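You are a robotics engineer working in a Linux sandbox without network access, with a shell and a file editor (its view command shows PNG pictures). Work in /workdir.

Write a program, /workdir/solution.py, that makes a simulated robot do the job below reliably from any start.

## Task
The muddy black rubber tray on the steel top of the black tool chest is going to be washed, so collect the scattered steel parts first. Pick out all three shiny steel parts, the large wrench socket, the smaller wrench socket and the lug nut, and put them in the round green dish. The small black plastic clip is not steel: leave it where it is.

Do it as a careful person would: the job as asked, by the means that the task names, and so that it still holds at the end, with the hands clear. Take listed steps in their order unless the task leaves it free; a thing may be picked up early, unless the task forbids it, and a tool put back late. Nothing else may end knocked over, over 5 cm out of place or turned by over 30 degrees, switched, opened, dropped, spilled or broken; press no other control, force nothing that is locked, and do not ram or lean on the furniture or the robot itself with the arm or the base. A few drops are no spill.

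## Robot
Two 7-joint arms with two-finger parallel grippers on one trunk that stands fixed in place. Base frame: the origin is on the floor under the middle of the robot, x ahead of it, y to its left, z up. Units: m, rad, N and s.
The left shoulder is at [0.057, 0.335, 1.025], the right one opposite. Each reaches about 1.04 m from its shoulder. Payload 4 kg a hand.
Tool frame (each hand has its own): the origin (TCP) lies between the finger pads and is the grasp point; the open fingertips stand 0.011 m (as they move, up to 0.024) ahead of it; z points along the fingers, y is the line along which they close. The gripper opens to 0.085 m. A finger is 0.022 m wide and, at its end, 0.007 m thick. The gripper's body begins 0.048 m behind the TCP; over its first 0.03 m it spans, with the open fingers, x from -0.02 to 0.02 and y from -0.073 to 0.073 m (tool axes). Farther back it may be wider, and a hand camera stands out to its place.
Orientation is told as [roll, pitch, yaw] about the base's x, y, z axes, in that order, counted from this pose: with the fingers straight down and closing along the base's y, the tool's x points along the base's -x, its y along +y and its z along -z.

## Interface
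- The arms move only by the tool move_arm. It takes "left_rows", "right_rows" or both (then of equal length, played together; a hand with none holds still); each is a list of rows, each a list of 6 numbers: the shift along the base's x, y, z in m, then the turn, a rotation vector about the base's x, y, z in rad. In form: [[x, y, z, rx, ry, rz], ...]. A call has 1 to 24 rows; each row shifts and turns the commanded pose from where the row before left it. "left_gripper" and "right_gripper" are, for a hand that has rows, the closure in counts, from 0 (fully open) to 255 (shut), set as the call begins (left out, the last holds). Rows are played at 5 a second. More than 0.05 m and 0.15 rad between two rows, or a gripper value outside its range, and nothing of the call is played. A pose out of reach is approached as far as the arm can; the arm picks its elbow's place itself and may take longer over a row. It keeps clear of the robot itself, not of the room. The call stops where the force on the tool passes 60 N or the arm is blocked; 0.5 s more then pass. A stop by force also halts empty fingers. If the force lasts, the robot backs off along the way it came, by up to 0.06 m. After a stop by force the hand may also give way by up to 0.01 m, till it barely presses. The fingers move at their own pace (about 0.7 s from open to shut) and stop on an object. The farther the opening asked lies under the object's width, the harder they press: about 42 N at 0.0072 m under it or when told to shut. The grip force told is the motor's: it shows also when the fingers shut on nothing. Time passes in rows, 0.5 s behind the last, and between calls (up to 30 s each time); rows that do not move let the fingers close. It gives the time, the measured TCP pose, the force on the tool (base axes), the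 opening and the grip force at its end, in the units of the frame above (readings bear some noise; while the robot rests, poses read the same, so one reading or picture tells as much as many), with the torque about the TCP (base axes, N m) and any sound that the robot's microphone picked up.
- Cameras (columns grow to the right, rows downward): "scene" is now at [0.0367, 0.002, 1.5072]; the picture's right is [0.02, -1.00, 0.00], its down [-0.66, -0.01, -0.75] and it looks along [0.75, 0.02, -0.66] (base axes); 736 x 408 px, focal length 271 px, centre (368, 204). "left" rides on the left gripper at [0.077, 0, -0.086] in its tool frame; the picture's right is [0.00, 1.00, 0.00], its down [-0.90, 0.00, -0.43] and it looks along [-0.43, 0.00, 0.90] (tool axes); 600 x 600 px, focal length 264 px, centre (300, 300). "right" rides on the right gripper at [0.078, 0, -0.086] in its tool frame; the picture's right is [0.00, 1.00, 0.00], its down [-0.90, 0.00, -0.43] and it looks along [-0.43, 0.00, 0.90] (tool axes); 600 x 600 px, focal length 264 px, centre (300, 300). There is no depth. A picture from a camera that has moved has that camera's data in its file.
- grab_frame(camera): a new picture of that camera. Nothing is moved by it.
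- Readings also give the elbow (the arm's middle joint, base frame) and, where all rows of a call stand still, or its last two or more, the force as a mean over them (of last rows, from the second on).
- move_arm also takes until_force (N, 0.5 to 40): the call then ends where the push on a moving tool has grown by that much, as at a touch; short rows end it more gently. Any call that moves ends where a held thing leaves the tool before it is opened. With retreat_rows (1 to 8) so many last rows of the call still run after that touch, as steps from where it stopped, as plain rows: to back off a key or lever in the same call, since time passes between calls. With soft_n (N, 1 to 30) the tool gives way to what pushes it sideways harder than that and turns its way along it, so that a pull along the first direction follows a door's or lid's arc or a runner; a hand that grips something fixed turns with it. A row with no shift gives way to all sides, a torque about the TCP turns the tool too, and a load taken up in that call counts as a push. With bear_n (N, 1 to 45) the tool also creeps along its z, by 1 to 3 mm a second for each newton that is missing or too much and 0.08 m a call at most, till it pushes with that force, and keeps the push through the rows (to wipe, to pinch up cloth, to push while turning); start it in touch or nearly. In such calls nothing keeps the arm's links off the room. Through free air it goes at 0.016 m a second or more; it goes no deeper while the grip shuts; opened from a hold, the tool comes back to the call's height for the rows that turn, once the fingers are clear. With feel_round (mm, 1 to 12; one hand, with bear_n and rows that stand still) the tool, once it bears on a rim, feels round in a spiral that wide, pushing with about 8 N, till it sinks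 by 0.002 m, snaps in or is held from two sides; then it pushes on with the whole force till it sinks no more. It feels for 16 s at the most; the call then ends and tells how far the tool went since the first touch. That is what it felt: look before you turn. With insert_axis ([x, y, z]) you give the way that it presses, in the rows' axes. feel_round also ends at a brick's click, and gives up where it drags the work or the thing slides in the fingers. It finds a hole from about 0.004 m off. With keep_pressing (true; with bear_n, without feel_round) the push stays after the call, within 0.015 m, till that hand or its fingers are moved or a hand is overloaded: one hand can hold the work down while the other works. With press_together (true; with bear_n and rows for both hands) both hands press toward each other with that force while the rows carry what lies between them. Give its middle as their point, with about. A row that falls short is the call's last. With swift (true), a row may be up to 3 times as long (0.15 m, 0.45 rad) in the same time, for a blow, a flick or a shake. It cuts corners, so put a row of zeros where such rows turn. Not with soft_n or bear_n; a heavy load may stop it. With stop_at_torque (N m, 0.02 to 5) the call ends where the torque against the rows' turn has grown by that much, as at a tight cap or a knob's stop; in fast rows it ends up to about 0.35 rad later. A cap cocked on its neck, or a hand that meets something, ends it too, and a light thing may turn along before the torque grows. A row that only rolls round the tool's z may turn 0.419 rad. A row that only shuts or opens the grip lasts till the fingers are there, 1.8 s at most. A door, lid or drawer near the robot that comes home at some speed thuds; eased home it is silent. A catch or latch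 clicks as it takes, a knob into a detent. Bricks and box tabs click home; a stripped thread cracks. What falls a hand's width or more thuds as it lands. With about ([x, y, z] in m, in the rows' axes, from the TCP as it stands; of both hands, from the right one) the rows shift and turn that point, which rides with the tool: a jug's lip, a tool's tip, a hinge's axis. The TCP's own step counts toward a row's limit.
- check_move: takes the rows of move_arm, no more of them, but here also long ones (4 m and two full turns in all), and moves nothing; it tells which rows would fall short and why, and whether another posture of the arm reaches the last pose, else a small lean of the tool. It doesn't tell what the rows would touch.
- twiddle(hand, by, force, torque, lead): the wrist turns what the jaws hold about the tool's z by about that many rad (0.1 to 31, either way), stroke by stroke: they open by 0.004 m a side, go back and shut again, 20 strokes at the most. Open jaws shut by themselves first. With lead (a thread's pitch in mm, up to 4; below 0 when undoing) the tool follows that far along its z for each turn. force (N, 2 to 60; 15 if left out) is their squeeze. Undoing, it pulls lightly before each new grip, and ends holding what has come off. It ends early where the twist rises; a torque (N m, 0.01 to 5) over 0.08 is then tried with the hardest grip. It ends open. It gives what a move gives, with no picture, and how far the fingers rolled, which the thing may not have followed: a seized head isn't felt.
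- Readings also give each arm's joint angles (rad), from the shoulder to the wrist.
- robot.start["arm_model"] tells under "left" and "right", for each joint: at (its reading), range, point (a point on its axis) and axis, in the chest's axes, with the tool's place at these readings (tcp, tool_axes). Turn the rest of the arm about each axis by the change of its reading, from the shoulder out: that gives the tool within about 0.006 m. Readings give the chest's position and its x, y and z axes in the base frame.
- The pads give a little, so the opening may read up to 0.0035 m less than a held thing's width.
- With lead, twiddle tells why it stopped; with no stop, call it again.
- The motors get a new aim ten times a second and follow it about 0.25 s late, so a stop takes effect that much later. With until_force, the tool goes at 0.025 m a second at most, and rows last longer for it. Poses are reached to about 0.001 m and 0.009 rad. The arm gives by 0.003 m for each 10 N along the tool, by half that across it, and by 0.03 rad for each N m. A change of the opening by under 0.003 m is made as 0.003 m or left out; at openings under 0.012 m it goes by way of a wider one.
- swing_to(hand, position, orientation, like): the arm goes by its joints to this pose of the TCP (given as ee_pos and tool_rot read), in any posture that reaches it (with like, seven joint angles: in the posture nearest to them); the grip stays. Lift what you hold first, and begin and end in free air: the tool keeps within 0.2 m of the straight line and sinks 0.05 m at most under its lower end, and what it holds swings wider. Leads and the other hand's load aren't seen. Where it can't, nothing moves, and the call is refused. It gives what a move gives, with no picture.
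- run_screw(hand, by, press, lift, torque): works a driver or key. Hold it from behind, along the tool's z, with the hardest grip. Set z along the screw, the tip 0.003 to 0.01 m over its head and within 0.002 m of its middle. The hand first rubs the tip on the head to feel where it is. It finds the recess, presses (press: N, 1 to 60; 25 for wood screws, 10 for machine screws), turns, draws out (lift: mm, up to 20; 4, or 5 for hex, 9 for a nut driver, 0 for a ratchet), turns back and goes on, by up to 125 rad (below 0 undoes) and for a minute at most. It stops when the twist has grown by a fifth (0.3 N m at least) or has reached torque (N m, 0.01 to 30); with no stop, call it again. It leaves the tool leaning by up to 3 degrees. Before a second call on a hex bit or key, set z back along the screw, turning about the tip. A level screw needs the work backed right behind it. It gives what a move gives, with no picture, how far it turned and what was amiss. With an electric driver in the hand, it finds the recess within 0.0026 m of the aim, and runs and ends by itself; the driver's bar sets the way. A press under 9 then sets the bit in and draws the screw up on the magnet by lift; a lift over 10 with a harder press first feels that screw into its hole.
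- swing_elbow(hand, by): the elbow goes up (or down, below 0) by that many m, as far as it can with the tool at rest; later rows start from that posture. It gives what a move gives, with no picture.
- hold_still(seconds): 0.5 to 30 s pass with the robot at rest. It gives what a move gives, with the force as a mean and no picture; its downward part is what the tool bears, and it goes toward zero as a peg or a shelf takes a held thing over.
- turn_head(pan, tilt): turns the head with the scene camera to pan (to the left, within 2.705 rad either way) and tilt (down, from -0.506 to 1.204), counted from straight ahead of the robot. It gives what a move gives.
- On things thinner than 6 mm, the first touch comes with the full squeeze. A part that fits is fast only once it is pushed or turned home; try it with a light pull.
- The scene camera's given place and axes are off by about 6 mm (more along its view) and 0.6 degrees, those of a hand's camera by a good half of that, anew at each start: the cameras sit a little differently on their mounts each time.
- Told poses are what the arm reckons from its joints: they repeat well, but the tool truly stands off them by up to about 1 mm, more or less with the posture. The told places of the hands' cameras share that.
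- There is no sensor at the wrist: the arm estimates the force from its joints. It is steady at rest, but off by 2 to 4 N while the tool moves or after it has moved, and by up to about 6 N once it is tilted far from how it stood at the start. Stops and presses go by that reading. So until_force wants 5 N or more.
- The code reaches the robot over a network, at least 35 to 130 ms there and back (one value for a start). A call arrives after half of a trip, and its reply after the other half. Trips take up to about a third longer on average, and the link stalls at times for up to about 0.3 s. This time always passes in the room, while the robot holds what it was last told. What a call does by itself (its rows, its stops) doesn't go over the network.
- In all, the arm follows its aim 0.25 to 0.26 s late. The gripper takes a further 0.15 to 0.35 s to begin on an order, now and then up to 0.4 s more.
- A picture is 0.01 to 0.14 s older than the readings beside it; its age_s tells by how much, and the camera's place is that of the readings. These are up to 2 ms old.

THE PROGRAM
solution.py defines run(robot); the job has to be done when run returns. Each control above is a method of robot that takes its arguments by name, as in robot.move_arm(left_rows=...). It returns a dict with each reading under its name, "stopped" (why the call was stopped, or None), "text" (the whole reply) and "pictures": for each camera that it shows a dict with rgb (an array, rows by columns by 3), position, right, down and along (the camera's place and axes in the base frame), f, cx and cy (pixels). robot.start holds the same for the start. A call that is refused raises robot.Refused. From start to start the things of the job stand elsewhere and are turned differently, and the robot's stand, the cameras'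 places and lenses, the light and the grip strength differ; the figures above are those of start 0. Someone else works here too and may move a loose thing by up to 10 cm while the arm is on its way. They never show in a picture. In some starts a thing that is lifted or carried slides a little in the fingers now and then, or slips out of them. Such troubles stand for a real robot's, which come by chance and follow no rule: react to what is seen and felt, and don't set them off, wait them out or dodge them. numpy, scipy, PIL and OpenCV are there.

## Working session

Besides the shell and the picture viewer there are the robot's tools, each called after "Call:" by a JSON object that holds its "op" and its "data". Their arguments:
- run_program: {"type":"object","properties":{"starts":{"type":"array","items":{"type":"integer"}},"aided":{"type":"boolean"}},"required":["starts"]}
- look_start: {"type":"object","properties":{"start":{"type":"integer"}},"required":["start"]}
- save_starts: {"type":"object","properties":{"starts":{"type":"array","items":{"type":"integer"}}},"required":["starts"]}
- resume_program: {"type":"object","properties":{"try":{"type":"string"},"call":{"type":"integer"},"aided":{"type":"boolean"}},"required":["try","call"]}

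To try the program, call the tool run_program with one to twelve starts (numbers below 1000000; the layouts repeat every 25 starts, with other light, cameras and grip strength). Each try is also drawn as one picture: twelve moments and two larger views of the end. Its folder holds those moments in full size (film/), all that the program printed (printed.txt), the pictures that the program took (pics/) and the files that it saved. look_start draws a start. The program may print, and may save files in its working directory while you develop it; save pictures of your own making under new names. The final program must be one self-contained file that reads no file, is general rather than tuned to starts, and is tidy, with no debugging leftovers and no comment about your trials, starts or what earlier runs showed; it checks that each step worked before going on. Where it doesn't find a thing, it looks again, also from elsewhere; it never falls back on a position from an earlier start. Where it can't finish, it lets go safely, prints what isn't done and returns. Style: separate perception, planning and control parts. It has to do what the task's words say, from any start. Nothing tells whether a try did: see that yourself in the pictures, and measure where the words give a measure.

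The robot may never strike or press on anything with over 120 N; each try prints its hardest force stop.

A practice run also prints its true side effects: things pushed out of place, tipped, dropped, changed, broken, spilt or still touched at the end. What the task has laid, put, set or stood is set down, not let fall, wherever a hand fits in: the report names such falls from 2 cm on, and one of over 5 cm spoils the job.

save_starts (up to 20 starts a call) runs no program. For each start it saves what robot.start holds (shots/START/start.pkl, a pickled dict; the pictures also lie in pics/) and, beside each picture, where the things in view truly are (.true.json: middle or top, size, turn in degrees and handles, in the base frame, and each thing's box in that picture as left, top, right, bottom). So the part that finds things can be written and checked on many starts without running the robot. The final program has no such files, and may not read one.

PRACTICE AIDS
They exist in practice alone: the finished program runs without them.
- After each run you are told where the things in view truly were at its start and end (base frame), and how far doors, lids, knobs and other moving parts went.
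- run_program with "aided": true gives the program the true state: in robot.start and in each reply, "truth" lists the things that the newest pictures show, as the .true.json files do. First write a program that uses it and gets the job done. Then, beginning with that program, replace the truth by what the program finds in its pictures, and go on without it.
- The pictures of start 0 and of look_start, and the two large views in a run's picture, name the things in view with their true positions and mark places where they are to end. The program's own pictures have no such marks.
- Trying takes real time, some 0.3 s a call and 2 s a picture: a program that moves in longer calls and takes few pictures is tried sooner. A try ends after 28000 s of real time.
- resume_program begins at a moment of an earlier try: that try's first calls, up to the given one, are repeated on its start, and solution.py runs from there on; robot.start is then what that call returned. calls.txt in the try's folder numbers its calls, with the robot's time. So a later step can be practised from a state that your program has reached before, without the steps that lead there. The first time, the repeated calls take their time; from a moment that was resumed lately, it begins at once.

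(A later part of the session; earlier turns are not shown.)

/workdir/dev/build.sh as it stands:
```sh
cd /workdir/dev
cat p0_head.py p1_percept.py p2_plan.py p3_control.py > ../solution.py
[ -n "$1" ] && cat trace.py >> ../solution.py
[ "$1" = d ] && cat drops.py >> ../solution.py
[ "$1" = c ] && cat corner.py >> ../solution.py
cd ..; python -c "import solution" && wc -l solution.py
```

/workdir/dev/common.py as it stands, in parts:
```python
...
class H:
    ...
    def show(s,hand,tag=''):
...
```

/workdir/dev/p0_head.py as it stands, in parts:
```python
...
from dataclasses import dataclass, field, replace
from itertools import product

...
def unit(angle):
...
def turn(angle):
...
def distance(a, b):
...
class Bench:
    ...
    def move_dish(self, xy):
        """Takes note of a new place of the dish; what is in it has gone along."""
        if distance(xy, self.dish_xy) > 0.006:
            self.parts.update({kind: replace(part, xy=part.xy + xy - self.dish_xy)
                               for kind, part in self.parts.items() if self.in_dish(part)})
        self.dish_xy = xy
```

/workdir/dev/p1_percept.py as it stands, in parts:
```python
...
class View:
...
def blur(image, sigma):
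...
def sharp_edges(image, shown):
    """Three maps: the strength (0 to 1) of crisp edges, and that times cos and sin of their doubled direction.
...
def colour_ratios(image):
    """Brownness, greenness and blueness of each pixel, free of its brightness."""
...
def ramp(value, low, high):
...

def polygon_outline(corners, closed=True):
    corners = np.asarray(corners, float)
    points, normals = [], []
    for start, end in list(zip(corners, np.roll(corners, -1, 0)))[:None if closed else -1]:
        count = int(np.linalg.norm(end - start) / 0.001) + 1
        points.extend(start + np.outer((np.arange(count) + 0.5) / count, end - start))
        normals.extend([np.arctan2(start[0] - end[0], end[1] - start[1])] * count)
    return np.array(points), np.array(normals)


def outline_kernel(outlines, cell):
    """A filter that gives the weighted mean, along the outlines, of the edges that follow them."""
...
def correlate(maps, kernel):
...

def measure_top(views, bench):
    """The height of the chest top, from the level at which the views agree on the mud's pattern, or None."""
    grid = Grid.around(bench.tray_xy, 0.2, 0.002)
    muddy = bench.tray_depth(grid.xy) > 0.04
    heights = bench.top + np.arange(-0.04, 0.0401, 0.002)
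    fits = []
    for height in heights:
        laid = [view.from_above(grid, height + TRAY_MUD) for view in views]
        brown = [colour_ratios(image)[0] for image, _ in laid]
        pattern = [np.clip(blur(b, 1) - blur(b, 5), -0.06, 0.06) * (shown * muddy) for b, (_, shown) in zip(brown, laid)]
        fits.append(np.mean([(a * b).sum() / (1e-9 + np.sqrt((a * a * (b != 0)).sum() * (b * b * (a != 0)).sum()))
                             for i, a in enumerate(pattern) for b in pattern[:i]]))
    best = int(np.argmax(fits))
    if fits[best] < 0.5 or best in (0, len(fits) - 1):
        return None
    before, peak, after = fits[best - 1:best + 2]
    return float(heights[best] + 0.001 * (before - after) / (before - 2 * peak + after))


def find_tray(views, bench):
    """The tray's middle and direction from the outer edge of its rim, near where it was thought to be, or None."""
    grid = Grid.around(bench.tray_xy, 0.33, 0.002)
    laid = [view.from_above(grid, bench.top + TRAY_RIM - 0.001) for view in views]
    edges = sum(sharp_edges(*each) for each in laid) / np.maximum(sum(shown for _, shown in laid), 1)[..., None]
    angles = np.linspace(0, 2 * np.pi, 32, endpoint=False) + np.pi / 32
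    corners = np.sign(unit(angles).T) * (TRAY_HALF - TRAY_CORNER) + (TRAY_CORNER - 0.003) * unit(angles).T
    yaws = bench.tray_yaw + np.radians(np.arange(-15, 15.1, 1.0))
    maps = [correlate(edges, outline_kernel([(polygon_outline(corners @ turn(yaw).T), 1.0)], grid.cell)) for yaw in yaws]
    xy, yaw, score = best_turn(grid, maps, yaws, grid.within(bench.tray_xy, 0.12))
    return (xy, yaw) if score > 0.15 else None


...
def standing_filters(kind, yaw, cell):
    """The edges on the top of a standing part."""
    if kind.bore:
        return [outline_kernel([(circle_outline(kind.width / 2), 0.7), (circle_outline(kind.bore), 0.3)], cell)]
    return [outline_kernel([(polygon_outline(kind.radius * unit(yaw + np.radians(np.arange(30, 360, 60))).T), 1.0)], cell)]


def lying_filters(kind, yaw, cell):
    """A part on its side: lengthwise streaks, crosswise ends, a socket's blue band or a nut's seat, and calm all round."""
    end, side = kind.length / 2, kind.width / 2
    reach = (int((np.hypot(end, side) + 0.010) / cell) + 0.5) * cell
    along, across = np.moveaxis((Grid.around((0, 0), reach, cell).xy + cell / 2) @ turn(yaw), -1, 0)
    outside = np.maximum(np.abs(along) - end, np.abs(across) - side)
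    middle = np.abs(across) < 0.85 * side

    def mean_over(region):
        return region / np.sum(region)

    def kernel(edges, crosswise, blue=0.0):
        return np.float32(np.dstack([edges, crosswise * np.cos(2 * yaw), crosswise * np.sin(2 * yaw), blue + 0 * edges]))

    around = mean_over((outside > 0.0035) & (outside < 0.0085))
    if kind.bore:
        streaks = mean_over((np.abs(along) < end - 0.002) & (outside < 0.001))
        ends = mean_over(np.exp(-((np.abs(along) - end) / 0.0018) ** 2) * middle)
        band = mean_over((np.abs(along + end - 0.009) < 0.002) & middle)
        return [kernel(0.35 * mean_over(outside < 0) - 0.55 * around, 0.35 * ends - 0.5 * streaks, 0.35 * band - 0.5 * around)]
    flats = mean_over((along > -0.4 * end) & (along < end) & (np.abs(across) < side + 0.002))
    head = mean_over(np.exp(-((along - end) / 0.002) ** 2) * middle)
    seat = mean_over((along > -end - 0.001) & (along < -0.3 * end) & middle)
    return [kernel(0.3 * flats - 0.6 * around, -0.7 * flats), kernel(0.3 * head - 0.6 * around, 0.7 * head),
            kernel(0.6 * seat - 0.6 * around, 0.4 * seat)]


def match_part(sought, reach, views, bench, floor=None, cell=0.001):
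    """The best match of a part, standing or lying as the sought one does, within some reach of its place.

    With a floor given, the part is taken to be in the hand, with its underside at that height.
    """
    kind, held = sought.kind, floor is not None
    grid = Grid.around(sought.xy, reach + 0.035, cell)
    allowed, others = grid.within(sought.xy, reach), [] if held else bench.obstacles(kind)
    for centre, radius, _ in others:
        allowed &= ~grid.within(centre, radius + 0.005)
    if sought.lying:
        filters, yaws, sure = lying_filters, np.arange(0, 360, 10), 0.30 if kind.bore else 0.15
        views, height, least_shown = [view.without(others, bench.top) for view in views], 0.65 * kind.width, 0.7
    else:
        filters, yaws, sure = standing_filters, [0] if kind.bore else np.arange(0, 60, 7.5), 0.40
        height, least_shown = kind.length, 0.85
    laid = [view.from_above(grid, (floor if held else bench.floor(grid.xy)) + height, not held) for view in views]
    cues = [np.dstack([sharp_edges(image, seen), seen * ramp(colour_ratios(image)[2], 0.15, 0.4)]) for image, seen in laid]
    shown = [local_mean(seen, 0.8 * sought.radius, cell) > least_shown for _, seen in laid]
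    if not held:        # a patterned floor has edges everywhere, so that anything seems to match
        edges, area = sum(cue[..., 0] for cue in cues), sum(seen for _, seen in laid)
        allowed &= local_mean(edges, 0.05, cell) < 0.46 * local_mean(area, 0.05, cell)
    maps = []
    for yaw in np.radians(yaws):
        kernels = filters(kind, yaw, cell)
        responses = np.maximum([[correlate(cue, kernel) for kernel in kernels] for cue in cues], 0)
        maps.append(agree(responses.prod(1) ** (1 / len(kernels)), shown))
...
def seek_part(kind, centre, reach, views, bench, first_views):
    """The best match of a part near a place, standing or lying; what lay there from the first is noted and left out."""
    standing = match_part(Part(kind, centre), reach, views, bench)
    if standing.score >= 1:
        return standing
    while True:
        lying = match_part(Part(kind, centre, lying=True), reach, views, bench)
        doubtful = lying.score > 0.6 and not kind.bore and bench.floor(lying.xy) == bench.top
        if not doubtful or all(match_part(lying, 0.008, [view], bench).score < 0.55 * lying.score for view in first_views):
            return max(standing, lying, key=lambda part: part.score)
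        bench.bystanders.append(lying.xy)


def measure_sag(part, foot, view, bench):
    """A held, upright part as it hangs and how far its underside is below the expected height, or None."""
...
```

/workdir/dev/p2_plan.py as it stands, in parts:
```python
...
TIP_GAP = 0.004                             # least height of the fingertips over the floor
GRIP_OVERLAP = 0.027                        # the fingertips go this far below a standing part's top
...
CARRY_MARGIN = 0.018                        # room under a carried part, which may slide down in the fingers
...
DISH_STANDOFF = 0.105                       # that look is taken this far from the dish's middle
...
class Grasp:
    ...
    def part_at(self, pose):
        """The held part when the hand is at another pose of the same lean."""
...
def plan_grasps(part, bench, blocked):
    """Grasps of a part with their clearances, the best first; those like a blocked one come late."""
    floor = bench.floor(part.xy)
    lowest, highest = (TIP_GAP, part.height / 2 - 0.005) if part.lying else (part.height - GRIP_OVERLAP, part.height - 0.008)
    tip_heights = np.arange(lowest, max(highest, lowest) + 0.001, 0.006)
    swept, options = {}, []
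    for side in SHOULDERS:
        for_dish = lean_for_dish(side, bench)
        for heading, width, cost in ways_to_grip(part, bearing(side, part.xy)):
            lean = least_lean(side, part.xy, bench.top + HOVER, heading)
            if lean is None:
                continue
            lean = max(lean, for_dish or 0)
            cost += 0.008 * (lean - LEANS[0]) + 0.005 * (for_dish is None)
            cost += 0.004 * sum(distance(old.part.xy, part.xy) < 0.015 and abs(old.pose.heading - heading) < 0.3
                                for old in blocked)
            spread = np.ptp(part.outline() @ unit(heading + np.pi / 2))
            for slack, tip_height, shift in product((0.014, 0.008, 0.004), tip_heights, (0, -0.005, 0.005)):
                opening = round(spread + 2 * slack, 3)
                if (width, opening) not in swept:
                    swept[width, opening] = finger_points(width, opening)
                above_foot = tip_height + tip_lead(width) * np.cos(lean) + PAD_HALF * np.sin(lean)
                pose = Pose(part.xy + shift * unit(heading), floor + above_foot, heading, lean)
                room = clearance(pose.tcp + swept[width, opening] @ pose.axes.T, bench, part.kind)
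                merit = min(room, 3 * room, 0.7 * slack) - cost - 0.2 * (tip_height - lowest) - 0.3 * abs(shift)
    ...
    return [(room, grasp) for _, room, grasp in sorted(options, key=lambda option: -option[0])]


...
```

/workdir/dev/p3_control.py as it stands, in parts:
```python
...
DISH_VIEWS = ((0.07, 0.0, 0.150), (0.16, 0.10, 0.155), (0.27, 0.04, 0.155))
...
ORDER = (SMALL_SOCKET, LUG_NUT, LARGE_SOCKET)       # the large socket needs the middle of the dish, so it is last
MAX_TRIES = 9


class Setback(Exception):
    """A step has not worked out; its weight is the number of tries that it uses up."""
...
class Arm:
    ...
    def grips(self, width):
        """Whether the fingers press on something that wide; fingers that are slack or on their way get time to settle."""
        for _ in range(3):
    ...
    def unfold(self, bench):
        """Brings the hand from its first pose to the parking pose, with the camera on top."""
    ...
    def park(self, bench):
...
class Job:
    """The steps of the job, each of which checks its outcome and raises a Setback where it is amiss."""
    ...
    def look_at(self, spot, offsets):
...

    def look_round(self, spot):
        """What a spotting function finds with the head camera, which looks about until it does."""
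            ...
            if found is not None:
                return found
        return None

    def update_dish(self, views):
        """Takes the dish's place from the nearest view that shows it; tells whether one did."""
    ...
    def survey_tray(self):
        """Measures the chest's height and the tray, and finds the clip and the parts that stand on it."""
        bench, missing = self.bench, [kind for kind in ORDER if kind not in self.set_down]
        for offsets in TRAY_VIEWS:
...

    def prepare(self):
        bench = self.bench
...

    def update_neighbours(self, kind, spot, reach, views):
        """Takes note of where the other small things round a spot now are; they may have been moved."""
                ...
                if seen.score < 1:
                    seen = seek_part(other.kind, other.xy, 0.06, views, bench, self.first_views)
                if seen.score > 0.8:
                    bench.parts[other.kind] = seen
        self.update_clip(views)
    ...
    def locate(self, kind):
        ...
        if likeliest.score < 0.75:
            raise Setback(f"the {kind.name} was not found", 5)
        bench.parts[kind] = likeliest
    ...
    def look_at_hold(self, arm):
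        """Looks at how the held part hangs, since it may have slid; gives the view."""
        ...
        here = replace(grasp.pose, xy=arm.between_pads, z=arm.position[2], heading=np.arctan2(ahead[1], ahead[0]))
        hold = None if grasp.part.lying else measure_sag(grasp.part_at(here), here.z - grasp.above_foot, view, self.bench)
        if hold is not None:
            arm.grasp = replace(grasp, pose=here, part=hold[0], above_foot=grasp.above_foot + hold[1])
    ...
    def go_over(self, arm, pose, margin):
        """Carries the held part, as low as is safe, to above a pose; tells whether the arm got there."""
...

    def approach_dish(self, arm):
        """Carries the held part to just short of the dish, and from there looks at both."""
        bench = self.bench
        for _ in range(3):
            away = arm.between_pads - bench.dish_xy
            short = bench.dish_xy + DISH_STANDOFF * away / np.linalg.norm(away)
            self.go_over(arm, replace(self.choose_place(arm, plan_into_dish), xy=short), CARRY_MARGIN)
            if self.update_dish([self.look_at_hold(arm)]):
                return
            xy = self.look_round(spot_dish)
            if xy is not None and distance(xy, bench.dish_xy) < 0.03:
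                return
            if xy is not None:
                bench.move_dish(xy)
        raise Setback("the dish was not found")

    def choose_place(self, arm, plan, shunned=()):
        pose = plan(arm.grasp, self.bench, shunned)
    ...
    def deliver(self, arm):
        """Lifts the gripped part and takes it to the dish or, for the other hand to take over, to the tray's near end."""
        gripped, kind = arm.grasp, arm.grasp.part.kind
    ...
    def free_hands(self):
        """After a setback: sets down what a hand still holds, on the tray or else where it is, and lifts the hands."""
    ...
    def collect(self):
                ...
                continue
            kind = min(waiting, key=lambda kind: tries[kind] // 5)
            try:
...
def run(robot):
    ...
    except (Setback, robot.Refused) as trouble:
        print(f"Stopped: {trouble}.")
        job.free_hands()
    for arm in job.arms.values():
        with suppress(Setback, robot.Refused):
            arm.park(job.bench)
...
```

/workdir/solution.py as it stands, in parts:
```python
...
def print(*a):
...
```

```bash
cd /workdir/dev; python - <<'EOF'
def sub(f,a,b,n=1):
    s=open(f).read(); assert s.count(a)==n,(f,a,s.count(a)); open(f,'w').write(s.replace(a,b))
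V='p1_percept.py';P='p2_plan.py'; C='p3_control.py'
sub(C,'''                    seen = seek_part(other.kind, other.xy, 0.06, views, bench, self.first_views)
                if seen.score > 0.8:
''','''                    moved = seek_part(other.kind, other.xy, 0.06, views, bench, self.first_views)
                    seen = moved if moved.score >= 1 else seen
                if seen.score > 0.6:
''')
sub(V,'''        brown = [colour_ratios(image)[0] for image, _ in laid]
        pattern = [np.clip(blur(b, 1) - blur(b, 5), -0.06, 0.06) * (shown * muddy) for b, (_, shown) in zip(brown, laid)]
        fits.append(np.mean([(a * b).sum() / (1e-9 + np.sqrt((a * a * (b != 0)).sum() * (b * b * (a != 0)).sum()))
                             for i, a in enumerate(pattern) for b in pattern[:i]]))
''','''        patterns = [mud_pattern(image) * shown * muddy for image, shown in laid]
        fits.append(np.mean([likeness(*pair) for pair in combinations(patterns, 2)]))
''')
sub(V,'''def measure_top(views, bench):''','''def mud_pattern(image):
    brown = colour_ratios(image)[0]
    return np.clip(blur(brown, 1) - blur(brown, 5), -0.06, 0.06)


def likeness(a, b):
    """The correlation of two patterns over the cells that both show."""
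    return (a * b).sum() / (1e-9 + np.sqrt((a * a * (b != 0)).sum() * (b * b * (a != 0)).sum()))


def measure_top(views, bench):''')
sub('p0_head.py',"from itertools import product","from itertools import combinations, product")
sub(V,'''    maps = [correlate(edges, outline_kernel([(polygon_outline(corners @ turn(yaw).T), 1.0)], grid.cell)) for yaw in yaws]
''','''    rims = [polygon_outline(corners @ turn(yaw).T) for yaw in yaws]
    maps = [correlate(edges, outline_kernel([(rim, 1.0)], grid.cell)) for rim in rims]
''')
sub(V,'''    return [outline_kernel([(polygon_outline(kind.radius * unit(yaw + np.radians(np.arange(30, 360, 60))).T), 1.0)], cell)]
''','''    hexagon = kind.radius * unit(yaw + np.radians(np.arange(30, 360, 60))).T
    return [outline_kernel([(polygon_outline(hexagon), 1.0)], cell)]
''')
sub(V,'''"""A part on its side: lengthwise streaks, crosswise ends, a socket's blue band or a nut's seat, and calm all round."""''','''"""A part on its side: lengthwise streaks, crosswise ends, a socket's blue band or a nut's seat, calm all round."""''')
sub(V,"        return np.float32(np.dstack([edges, crosswise * np.cos(2 * yaw), crosswise * np.sin(2 * yaw), blue + 0 * edges]))","        directed = [crosswise * np.cos(2 * yaw), crosswise * np.sin(2 * yaw)]\n        return np.float32(np.dstack(np.broadcast_arrays(edges, *directed, blue)))")
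sub(V,'''        return [kernel(0.35 * mean_over(outside < 0) - 0.55 * around, 0.35 * ends - 0.5 * streaks, 0.35 * band - 0.5 * around)]
''','''        body = mean_over(outside < 0)
        return [kernel(0.35 * body - 0.55 * around, 0.35 * ends - 0.5 * streaks, 0.35 * band - 0.5 * around)]
''')
sub(V,'''    cues = [np.dstack([sharp_edges(image, seen), seen * ramp(colour_ratios(image)[2], 0.15, 0.4)]) for image, seen in laid]
''','''    cues = [part_cues(*each) for each in laid]
''')
sub(V,'''def match_part(sought''','''def part_cues(image, shown):
    """The maps that the parts' filters work on: the three of the edges, and blueness."""
    return np.dstack([sharp_edges(image, shown), shown * ramp(colour_ratios(image)[2], 0.15, 0.4)])


def match_part(sought''')
sub(V,'''        if not doubtful or all(match_part(lying, 0.008, [view], bench).score < 0.55 * lying.score for view in first_views):
''','''        at_first = (match_part(lying, 0.008, [view], bench).score for view in first_views)
        if not doubtful or max(at_first) < 0.55 * lying.score:
''')
sub(V,'''def polygon_outline(corners, closed=True):
    corners = np.asarray(corners, float)
    points, normals = [], []
    for start, end in list(zip(corners, np.roll(corners, -1, 0)))[:None if closed else -1]:''','''def polygon_outline(corners):
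    points, normals = [], []
    for start, end in zip(corners, np.roll(corners, -1, 0)):''')
sub(P,'''    lowest, highest = (TIP_GAP, part.height / 2 - 0.005) if part.lying else (part.height - GRIP_OVERLAP, part.height - 0.008)
''','''    lowest = TIP_GAP if part.lying else part.height - GRIP_OVERLAP
    highest = part.height / 2 - 0.005 if part.lying else part.height - 0.008
''')
sub(C,'''"""Whether the fingers press on something that wide; fingers that are slack or on their way get time to settle."""''','''"""Whether the fingers press on something that wide; slack or moving fingers get time to settle."""''')
sub(C,'''        hold = None if grasp.part.lying else measure_sag(grasp.part_at(here), here.z - grasp.above_foot, view, self.bench)
''','''        part = grasp.part_at(here)
        hold = None if part.lying else measure_sag(part, here.z - grasp.above_foot, view, self.bench)
''')
sub(C,'''"""Lifts the gripped part and takes it to the dish or, for the other hand to take over, to the tray's near end."""''','''"""Lifts the gripped part and takes it to the dish or, where that is out of reach, toward it on the tray."""''')
sub(C,'''        print(f"Stopped: {trouble}.")
        job.free_hands()
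''','''        print(f"Stopped: {trouble}.")
        with suppress(robot.Refused):
            job.free_hands()
''')
EOF
sh build.sh c; awk 'length>120{print FILENAME":"FNR": "length}' p[0-3]*.py; python -m pyflakes ../solution.py 2>&1 | head -3
```

```text
1378 solution.py
python3.13: No module named pyflakes
```

Call:
{"op": "run_program", "data": {"starts": [109,101,103,108], "aided": true}}

```text
start 109: the program ran to its end; ended at 258 s after 193 calls; force stops 0; side effects: lug nut was let fall 4 cm into its place; picture: runs/014_start109/film.png
truly, at the start (base frame, m): socket middle [0.615, 0.152, 1.043], turned -90.0 degrees; detergent dish middle [0.619, -0.295, 1.031], turned -55.0 degrees; socket middle [0.535, -0.078, 1.041], turned -90.0 degrees; lug nut middle [0.625, 0.032, 1.039], turned -90.0 degrees; trim clip middle [0.515, 0.072, 1.032], turned -90.0 degrees; chest key middle [0.47, -0.309, 1.02], turned -90.0 degrees; molded floor liner middle [0.575, 0.032, 1.03], turned -90.0 degrees; chest lock knob middle [0.379, -0.085, 0.947], turned to 0.0 degrees (shut 0.0, open 90.0)
truly, at the end (base frame, m): socket middle [0.603, -0.301, 1.04], turned -122.0 degrees; detergent dish middle [0.619, -0.295, 1.031], turned -55.0 degrees; socket middle [0.65, -0.298, 1.034], turned -86.0 degrees; lug nut middle [0.62, -0.256, 1.03], turned -19.0 degrees; chest key middle [0.47, -0.309, 1.02], turned -90.0 degrees; foam cannon head middle [0.55, 0.779, 0.966], turned -90.0 degrees
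truly, parts that move: chest lock knob turns from 0 (shut) to 90 (open) degrees: 0 at the start, 0 to 0 on the way, 0 at the end; wide top chest drawer slides from 0 (shut) to 464 (open) mm: 0 at the start, 0 to 0 on the way, 0 at the end; tablet power key slides from 0 (shut) to 3 (open) mm: -0 at the start, -0 to -0 on the way, -0 at the end; tablet screen turns from 0 (shut) to 115 (open) degrees: 110.1 at the start, 110.1 to 110.1 on the way, 110.1 at the end; first right chest drawer slides from 0 (shut) to 464 (open) mm: 0 at the start, 0 to 0 on the way, 0 at the end; first left chest drawer slides from 0 (shut) to 464 (open) mm: 0 at the start, 0 to 0 on the way, 0 at the end
Looking again: the smaller socket slipped from the fingers.
Looking again: the lug nut slipped from the fingers.
Looking again: the large socket slipped from the fingers.
All three steel parts are in the dish.
cpu 37 pictures 44

start 101: the program ran to its end; ended at 285 s after 234 calls; force stops 0; side effects: none; picture: runs/014_start101/film.png
truly, at the start (base frame, m): socket middle [0.713, 0.29, 1.043], turned -90.0 degrees; detergent dish middle [0.812, -0.278, 1.031], turned -138.0 degrees; socket middle [0.633, 0.06, 1.041], turned -90.0 degrees; lug nut middle [0.723, 0.17, 1.039], turned -90.0 degrees; chest key middle [0.52, -0.209, 1.02], turned -90.0 degrees; chest lock knob middle [0.429, 0.015, 0.947], turned to 0.0 degrees (shut 0.0, open 90.0); trim clip middle [0.613, 0.21, 1.032], turned -90.0 degrees
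truly, at the end (base frame, m): socket middle [0.787, -0.282, 1.04], turned -148.0 degrees; detergent dish middle [0.812, -0.278, 1.031], turned -138.0 degrees; socket middle [0.848, -0.283, 1.038], turned -122.0 degrees; lug nut middle [0.819, -0.25, 1.036], turned -113.0 degrees; chest key middle [0.52, -0.209, 1.02], turned -90.0 degrees; trim clip middle [0.613, 0.21, 1.032], turned -90.0 degrees
truly, parts that move: chest lock knob turns from 0 (shut) to 90 (open) degrees: 0 at the start, 0 to 0 on the way, 0 at the end; wide top chest drawer slides from 0 (shut) to 464 (open) mm: 0 at the start, 0 to 0 on the way, 0 at the end; tablet power key slides from 0 (shut) to 3 (open) mm: -0 at the start, -0 to -0 on the way, -0 at the end; tablet screen turns from 0 (shut) to 115 (open) degrees: 110.1 at the start, 110.1 to 110.1 on the way, 110.1 at the end; first right chest drawer slides from 0 (shut) to 464 (open) mm: 0 at the start, 0 to 0 on the way, 0 at the end; first left chest drawer slides from 0 (shut) to 464 (open) mm: 0 at the start, 0 to 0 on the way, 0 at the end
Looking again: the smaller socket slipped from the fingers.
Looking again: the lug nut slipped from the fingers.
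Looking again: the large socket slipped from the fingers.
All three steel parts are in the dish.
cpu 17 pictures 54

start 103: the program ran to its end; ended at 291 s after 220 calls; force stops 0; side effects: none; picture: runs/014_start103/film.png
truly, at the start (base frame, m): socket middle [0.615, 0.303, 1.043], turned -90.0 degrees; detergent dish middle [0.563, -0.395, 1.031], turned 156.0 degrees; socket middle [0.535, 0.073, 1.041], turned -90.0 degrees; lug nut middle [0.625, 0.183, 1.039], turned -90.0 degrees; chest key middle [0.47, -0.259, 1.02], turned -90.0 degrees; chest lock knob middle [0.379, -0.035, 0.947], turned to 0.0 degrees (shut 0.0, open 90.0); foam cannon head middle [0.55, 0.829, 0.966], turned -90.0 degrees
truly, at the end (base frame, m): socket middle [0.538, -0.409, 1.04], turned -93.0 degrees; detergent dish middle [0.563, -0.395, 1.031], turned 156.0 degrees; socket middle [0.59, -0.407, 1.034], turned -97.0 degrees; lug nut middle [0.56, -0.371, 1.03], turned -90.0 degrees; chest key middle [0.47, -0.259, 1.02], turned -90.0 degrees; trim clip middle [0.515, 0.223, 1.032], turned -90.0 degrees; foam cannon head middle [0.55, 0.829, 0.966], turned -90.0 degrees
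truly, parts that move: chest lock knob turns from 0 (shut) to 90 (open) degrees: 0 at the start, 0 to 0 on the way, 0 at the end; wide top chest drawer slides from 0 (shut) to 464 (open) mm: 0 at the start, 0 to 0 on the way, 0 at the end; tablet power key slides from 0 (shut) to 3 (open) mm: -0 at the start, -0 to -0 on the way, -0 at the end; tablet screen turns from 0 (shut) to 115 (open) degrees: 110.1 at the start, 110.1 to 110.1 on the way, 110.1 at the end; first left chest drawer slides from 0 (shut) to 464 (open) mm: 0 at the start, 0 to 0 on the way, 0 at the end; first right chest drawer slides from 0 (shut) to 464 (open) mm: 0 at the start, 0 to 0 on the way, 0 at the end
Looking again: the smaller socket slipped from the fingers.
Looking again: the lug nut slipped from the fingers.
Looking again: the large socket slipped from the fingers.
All three steel parts are in the dish.
cpu 41 pictures 50

start 108: the program ran to its end; ended at 304 s after 219 calls; force stops 0; side effects: none; picture: runs/014_start108/film.png
truly, at the start (base frame, m): socket middle [0.786, 0.24, 1.043], turned -90.0 degrees; detergent dish middle [0.783, -0.307, 1.031], turned -123.0 degrees; socket middle [0.706, 0.01, 1.041], turned -90.0 degrees; lug nut middle [0.796, 0.12, 1.039], turned -90.0 degrees; chest key middle [0.57, -0.259, 1.02], turned -90.0 degrees; chest lock knob middle [0.479, -0.035, 0.947], turned to 0.0 degrees (shut 0.0, open 90.0); trim clip middle [0.686, 0.16, 1.032], turned -90.0 degrees
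truly, at the end (base frame, m): socket middle [0.765, -0.309, 1.04], turned -158.0 degrees; detergent dish middle [0.783, -0.307, 1.031], turned -123.0 degrees; socket middle [0.811, -0.323, 1.034], turned -88.0 degrees; lug nut middle [0.798, -0.278, 1.03], turned -66.0 degrees; chest key middle [0.57, -0.259, 1.02], turned -90.0 degrees
truly, parts that move: chest lock knob turns from 0 (shut) to 90 (open) degrees: 0 at the start, 0 to 0 on the way, 0 at the end; wide top chest drawer slides from 0 (shut) to 464 (open) mm: 0 at the start, 0 to 0 on the way, 0 at the end; tablet power key slides from 0 (shut) to 3 (open) mm: -0 at the start, -0 to -0 on the way, -0 at the end; tablet screen turns from 0 (shut) to 115 (open) degrees: 110.1 at the start, 110.1 to 110.1 on the way, 110.1 at the end; first right chest drawer slides from 0 (shut) to 464 (open) mm: 0 at the start, 0 to 0 on the way, 0 at the end; first left chest drawer slides from 0 (shut) to 464 (open) mm: 0 at the start, 0 to 0 on the way, 0 at the end
Looking again: the smaller socket slipped from the fingers.
Looking again: the lug nut slipped from the fingers.
Looking again: the large socket slipped from the fingers.
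All three steel parts are in the dish.
cpu 39 pictures 49
```

```bash
cd /workdir/dev; python - <<'EOF'
def sub(f,a,b,n=1):
    s=open(f).read(); assert s.count(a)==n,(f,a,s.count(a)); open(f,'w').write(s.replace(a,b))
def between(f,a,b,new):
    s=open(f).read(); i=s.index(a); j=s.index(b,i); open(f,'w').write(s[:i]+new+s[j:])
H='p0_head.py';V='p1_percept.py';P='p2_plan.py'; C='p3_control.py'
between(C,"    def approach_dish(self","    def choose_place(",'''    def approach_dish(self, arm):
        """Carries the held part to just short of the dish, and from there looks at both."""
        for _ in range(3):
            dish_xy = self.bench.dish_xy
            short = dish_xy + DISH_STANDOFF * (arm.between_pads - dish_xy) / distance(arm.between_pads, dish_xy)
            self.go_over(arm, replace(self.choose_place(arm, plan_into_dish), xy=short), CARRY_MARGIN)
            if not self.update_dish([self.look_at_hold(arm)]):
                break
            if distance(self.bench.dish_xy, dish_xy) < 0.02:
                return
        self.free_hands()
        self.survey_dish()
        raise Setback("the dish was not where it had been")

''')
between(C,"    def prepare(self):","    def update_neighbours(",'''    def survey_dish(self):
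        """Spots the dish while the arms are out of the way, then measures it from close by; gives those views."""
        for arm in self.arms.values():
            arm.park(self.bench)
        self.bench.move_dish(self.look_round(spot_dish, "dish"))
        views = self.look_at(self.bench.dish_xy, DISH_VIEWS)
        self.update_dish(views)
        return views

    def prepare(self):
        for arm in self.arms.values():
            arm.unfold(self.bench)
        self.bench.tray_xy, self.bench.tray_yaw = self.look_round(spot_tray, "tray")
        dish_views = self.survey_dish()
        self.first_views = dish_views + self.survey_tray()
        self.update_dish(dish_views)        # once more, now that the chest's height is known

''')
sub(C,"    def look_round(self, spot):","    def look_round(self, spot, name):")
sub(C,'''                return found
        return None
''','''                return found
        raise Setback(f"the {name} was not found", MAX_TRIES // 2)
''')
sub(H,"        if distance(xy, self.dish_xy) > 0.006:","        if self.dish_xy is not None and distance(xy, self.dish_xy) > 0.006:")
sub(C,"        bench, missing = self.bench, [kind for kind in ORDER if kind not in self.set_down]","        bench, missing = self.bench, list(ORDER)")
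sub(C,"MAX_TRIES // 2)","TURN_TRIES)")
sub(C,'''was not found", 5)''','''was not found", TURN_TRIES)''')
sub(C,"tries[kind] // 5)","tries[kind] // TURN_TRIES)")
sub(C,"MAX_TRIES = 9\n","TURN_TRIES = 5      # after so many tries on one part the others have their turn\nMAX_TRIES = 10\n")
EOF
cat > dishmove.py <<'EOF'


# ---- practice harness: wrong belief of the dish's place ----
_deliver=Job.deliver
_done=set()
def _shifted(self,arm):
    kind=arm.grasp.part.kind
    if not hasattr(self,'_rng'): self._rng=np.random.default_rng(int(self.robot.start['pictures']['scene']['rgb'].sum())%100000)
    if kind not in _done:
        _done.add(kind); d=self._rng.uniform(0.06,0.10)*unit(self._rng.uniform(0,6.28)); print('SHIFT',np.round(d,3))
        self.bench.move_dish(self.bench.dish_xy+d)
    return _deliver(self,arm)
Job.deliver=_shifted
EOF
sed -i 's|^cd \.\.;|[ "$1" = m ] \&\& cat dishmove.py >> ../solution.py\ncd ..;|' build.sh; sh build.sh m
```

```text
1371 solution.py
```

Call:
{"op": "run_program", "data": {"starts": [106,107,110,126], "aided": true}}

```text
start 106: the program ran to its end; ended at 197 s after 155 calls; force stops 0; side effects: none; picture: runs/015_start106/film.png
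truly, at the start (base frame, m): socket middle [0.665, 0.157, 1.043], turned -90.0 degrees; detergent dish middle [0.734, -0.332, 1.031], turned -43.0 degrees; socket middle [0.585, -0.073, 1.041], turned -90.0 degrees; lug nut middle [0.675, 0.037, 1.039], turned -90.0 degrees; chest key middle [0.52, -0.309, 1.02], turned -90.0 degrees; chest lock knob middle [0.429, -0.085, 0.947], turned to 0.0 degrees (shut 0.0, open 90.0); trim clip middle [0.565, 0.077, 1.032], turned -90.0 degrees; molded floor liner middle [0.625, 0.037, 1.03], turned -90.0 degrees
truly, at the end (base frame, m): socket middle [0.715, -0.332, 1.04], turned -110.0 degrees; detergent dish middle [0.734, -0.332, 1.031], turned -43.0 degrees; socket middle [0.768, -0.338, 1.038], turned -117.0 degrees; lug nut middle [0.741, -0.302, 1.036], turned -136.0 degrees; chest key middle [0.52, -0.309, 1.02], turned -90.0 degrees; foam cannon head middle [0.6, 0.779, 0.966], turned -90.0 degrees
truly, parts that move: chest lock knob turns from 0 (shut) to 90 (open) degrees: 0 at the start, 0 to 0 on the way, 0 at the end; wide top chest drawer slides from 0 (shut) to 464 (open) mm: 0 at the start, 0 to 0 on the way, 0 at the end; tablet power key slides from 0 (shut) to 3 (open) mm: -0 at the start, -0 to -0 on the way, -0 at the end; tablet screen turns from 0 (shut) to 115 (open) degrees: 110.1 at the start, 110.1 to 110.1 on the way, 110.1 at the end; first right chest drawer slides from 0 (shut) to 464 (open) mm: 0 at the start, 0 to 0 on the way, 0 at the end; first left chest drawer slides from 0 (shut) to 464 (open) mm: 0 at the start, 0 to 0 on the way, 0 at the end
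Looking again: the lug nut is not under the hand.
All three steel parts are in the dish.
cpu 16 pictures 42

start 107: the program ran to its end; ended at 249 s after 194 calls; force stops 0; side effects: none; picture: runs/015_start107/film.png
truly, at the start (base frame, m): socket middle [0.665, 0.222, 1.043], turned -90.0 degrees; detergent dish middle [0.715, -0.369, 1.031], turned 179.0 degrees; socket middle [0.585, -0.008, 1.041], turned -90.0 degrees; lug nut middle [0.675, 0.102, 1.039], turned -90.0 degrees; chest key middle [0.52, -0.309, 1.02], turned -90.0 degrees; chest lock knob middle [0.429, -0.085, 0.947], turned to 0.0 degrees (shut 0.0, open 90.0); trim clip middle [0.565, 0.142, 1.032], turned -90.0 degrees
truly, at the end (base frame, m): socket middle [0.697, -0.387, 1.04], turned -98.0 degrees; detergent dish middle [0.715, -0.369, 1.031], turned 179.0 degrees; socket middle [0.746, -0.388, 1.034], turned 87.0 degrees; lug nut middle [0.711, -0.347, 1.036], turned -122.0 degrees; chest key middle [0.52, -0.309, 1.02], turned -90.0 degrees; foam cannon head middle [0.6, 0.779, 0.966], turned -90.0 degrees
truly, parts that move: chest lock knob turns from 0 (shut) to 90 (open) degrees: 0 at the start, 0 to 0 on the way, 0 at the end; wide top chest drawer slides from 0 (shut) to 464 (open) mm: 0 at the start, 0 to 0 on the way, 0 at the end; tablet power key slides from 0 (shut) to 3 (open) mm: -0 at the start, -0 to -0 on the way, -0 at the end; tablet screen turns from 0 (shut) to 115 (open) degrees: 110.1 at the start, 110.1 to 110.1 on the way, 110.1 at the end; first right chest drawer slides from 0 (shut) to 464 (open) mm: 0 at the start, 0 to 0 on the way, 0 at the end; first left chest drawer slides from 0 (shut) to 464 (open)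 mm: 0 at the start, 0 to 0 on the way, 0 at the end
Looking again: the smaller socket slipped from the fingers.
Looking again: the dish was not where it had been.
All three steel parts are in the dish.
cpu 28 pictures 48

start 110: the program ran to its end; ended at 286 s after 214 calls; force stops 0; side effects: none; picture: runs/015_start110/film.png
truly, at the start (base frame, m): socket middle [0.615, 0.19, 1.043], turned -90.0 degrees; detergent dish middle [0.645, -0.381, 1.031], turned 58.0 degrees; socket middle [0.535, -0.04, 1.041], turned -90.0 degrees; lug nut middle [0.625, 0.07, 1.039], turned -90.0 degrees; trim clip middle [0.515, 0.11, 1.032], turned -90.0 degrees; chest key middle [0.47, -0.259, 1.02], turned -90.0 degrees; molded floor liner middle [0.575, 0.07, 1.03], turned -90.0 degrees; chest lock knob middle [0.379, -0.035, 0.947], turned to 0.0 degrees (shut 0.0, open 90.0)
truly, at the end (base frame, m): socket middle [0.629, -0.381, 1.04], turned -119.0 degrees; detergent dish middle [0.645, -0.381, 1.031], turned 58.0 degrees; socket middle [0.678, -0.39, 1.038], turned -125.0 degrees; lug nut middle [0.658, -0.351, 1.036], turned -121.0 degrees; chest key middle [0.47, -0.259, 1.02], turned -90.0 degrees; foam cannon head middle [0.55, 0.829, 0.966], turned -90.0 degrees
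truly, parts that move: chest lock knob turns from 0 (shut) to 90 (open) degrees: 0 at the start, 0 to 0 on the way, 0 at the end; wide top chest drawer slides from 0 (shut) to 464 (open) mm: 0 at the start, 0 to 0 on the way, 0 at the end; tablet power key slides from 0 (shut) to 3 (open) mm: -0 at the start, -0 to -0 on the way, -0 at the end; tablet screen turns from 0 (shut) to 115 (open) degrees: 110.1 at the start, 110.1 to 110.1 on the way, 110.1 at the end; first right chest drawer slides from 0 (shut) to 464 (open) mm: 0 at the start, 0 to 0 on the way, 0 at the end; first left chest drawer slides from 0 (shut) to 464 (open) mm: 0 at the start, 0 to 0 on the way, 0 at the end
Looking again: the dish was not where it had been.
Looking again: the dish was not where it had been.
All three steel parts are in the dish.
cpu 18 pictures 55

start 126: the program ran to its end; ended at 295 s after 214 calls; force stops 0; side effects: none; picture: runs/015_start126/film.png
truly, at the start (base frame, m): socket middle [0.713, 0.29, 1.043], turned -90.0 degrees; detergent dish middle [0.812, -0.278, 1.031], turned -138.0 degrees; socket middle [0.633, 0.06, 1.041], turned -90.0 degrees; lug nut middle [0.723, 0.17, 1.039], turned -90.0 degrees; chest key middle [0.52, -0.209, 1.02], turned -90.0 degrees; chest lock knob middle [0.429, 0.015, 0.947], turned to 0.0 degrees (shut 0.0, open 90.0)
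truly, at the end (base frame, m): socket middle [0.794, -0.282, 1.04], turned -109.0 degrees; detergent dish middle [0.812, -0.278, 1.031], turned -138.0 degrees; socket middle [0.847, -0.281, 1.038], turned -121.0 degrees; lug nut middle [0.817, -0.248, 1.036], turned -114.0 degrees; chest key middle [0.52, -0.209, 1.02], turned -90.0 degrees; trim clip middle [0.613, 0.21, 1.032], turned -90.0 degrees
truly, parts that move: chest lock knob turns from 0 (shut) to 90 (open) degrees: 0 at the start, 0 to 0 on the way, 0 at the end; wide top chest drawer slides from 0 (shut) to 464 (open) mm: 0 at the start, 0 to 0 on the way, 0 at the end; tablet power key slides from 0 (shut) to 3 (open) mm: -0 at the start, -0 to -0 on the way, -0 at the end; tablet screen turns from 0 (shut) to 115 (open) degrees: 110.1 at the start, 110.1 to 110.1 on the way, 110.1 at the end; first right chest drawer slides from 0 (shut) to 464 (open) mm: 0 at the start, 0 to 0 on the way, 0 at the end; first left chest drawer slides from 0 (shut) to 464 (open) mm: 0 at the start, 0 to 0 on the way, 0 at the end
Looking again: the dish was not where it had been.
Looking again: the lug nut is not under the hand.
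All three steel parts are in the dish.
cpu 21 pictures 54
```

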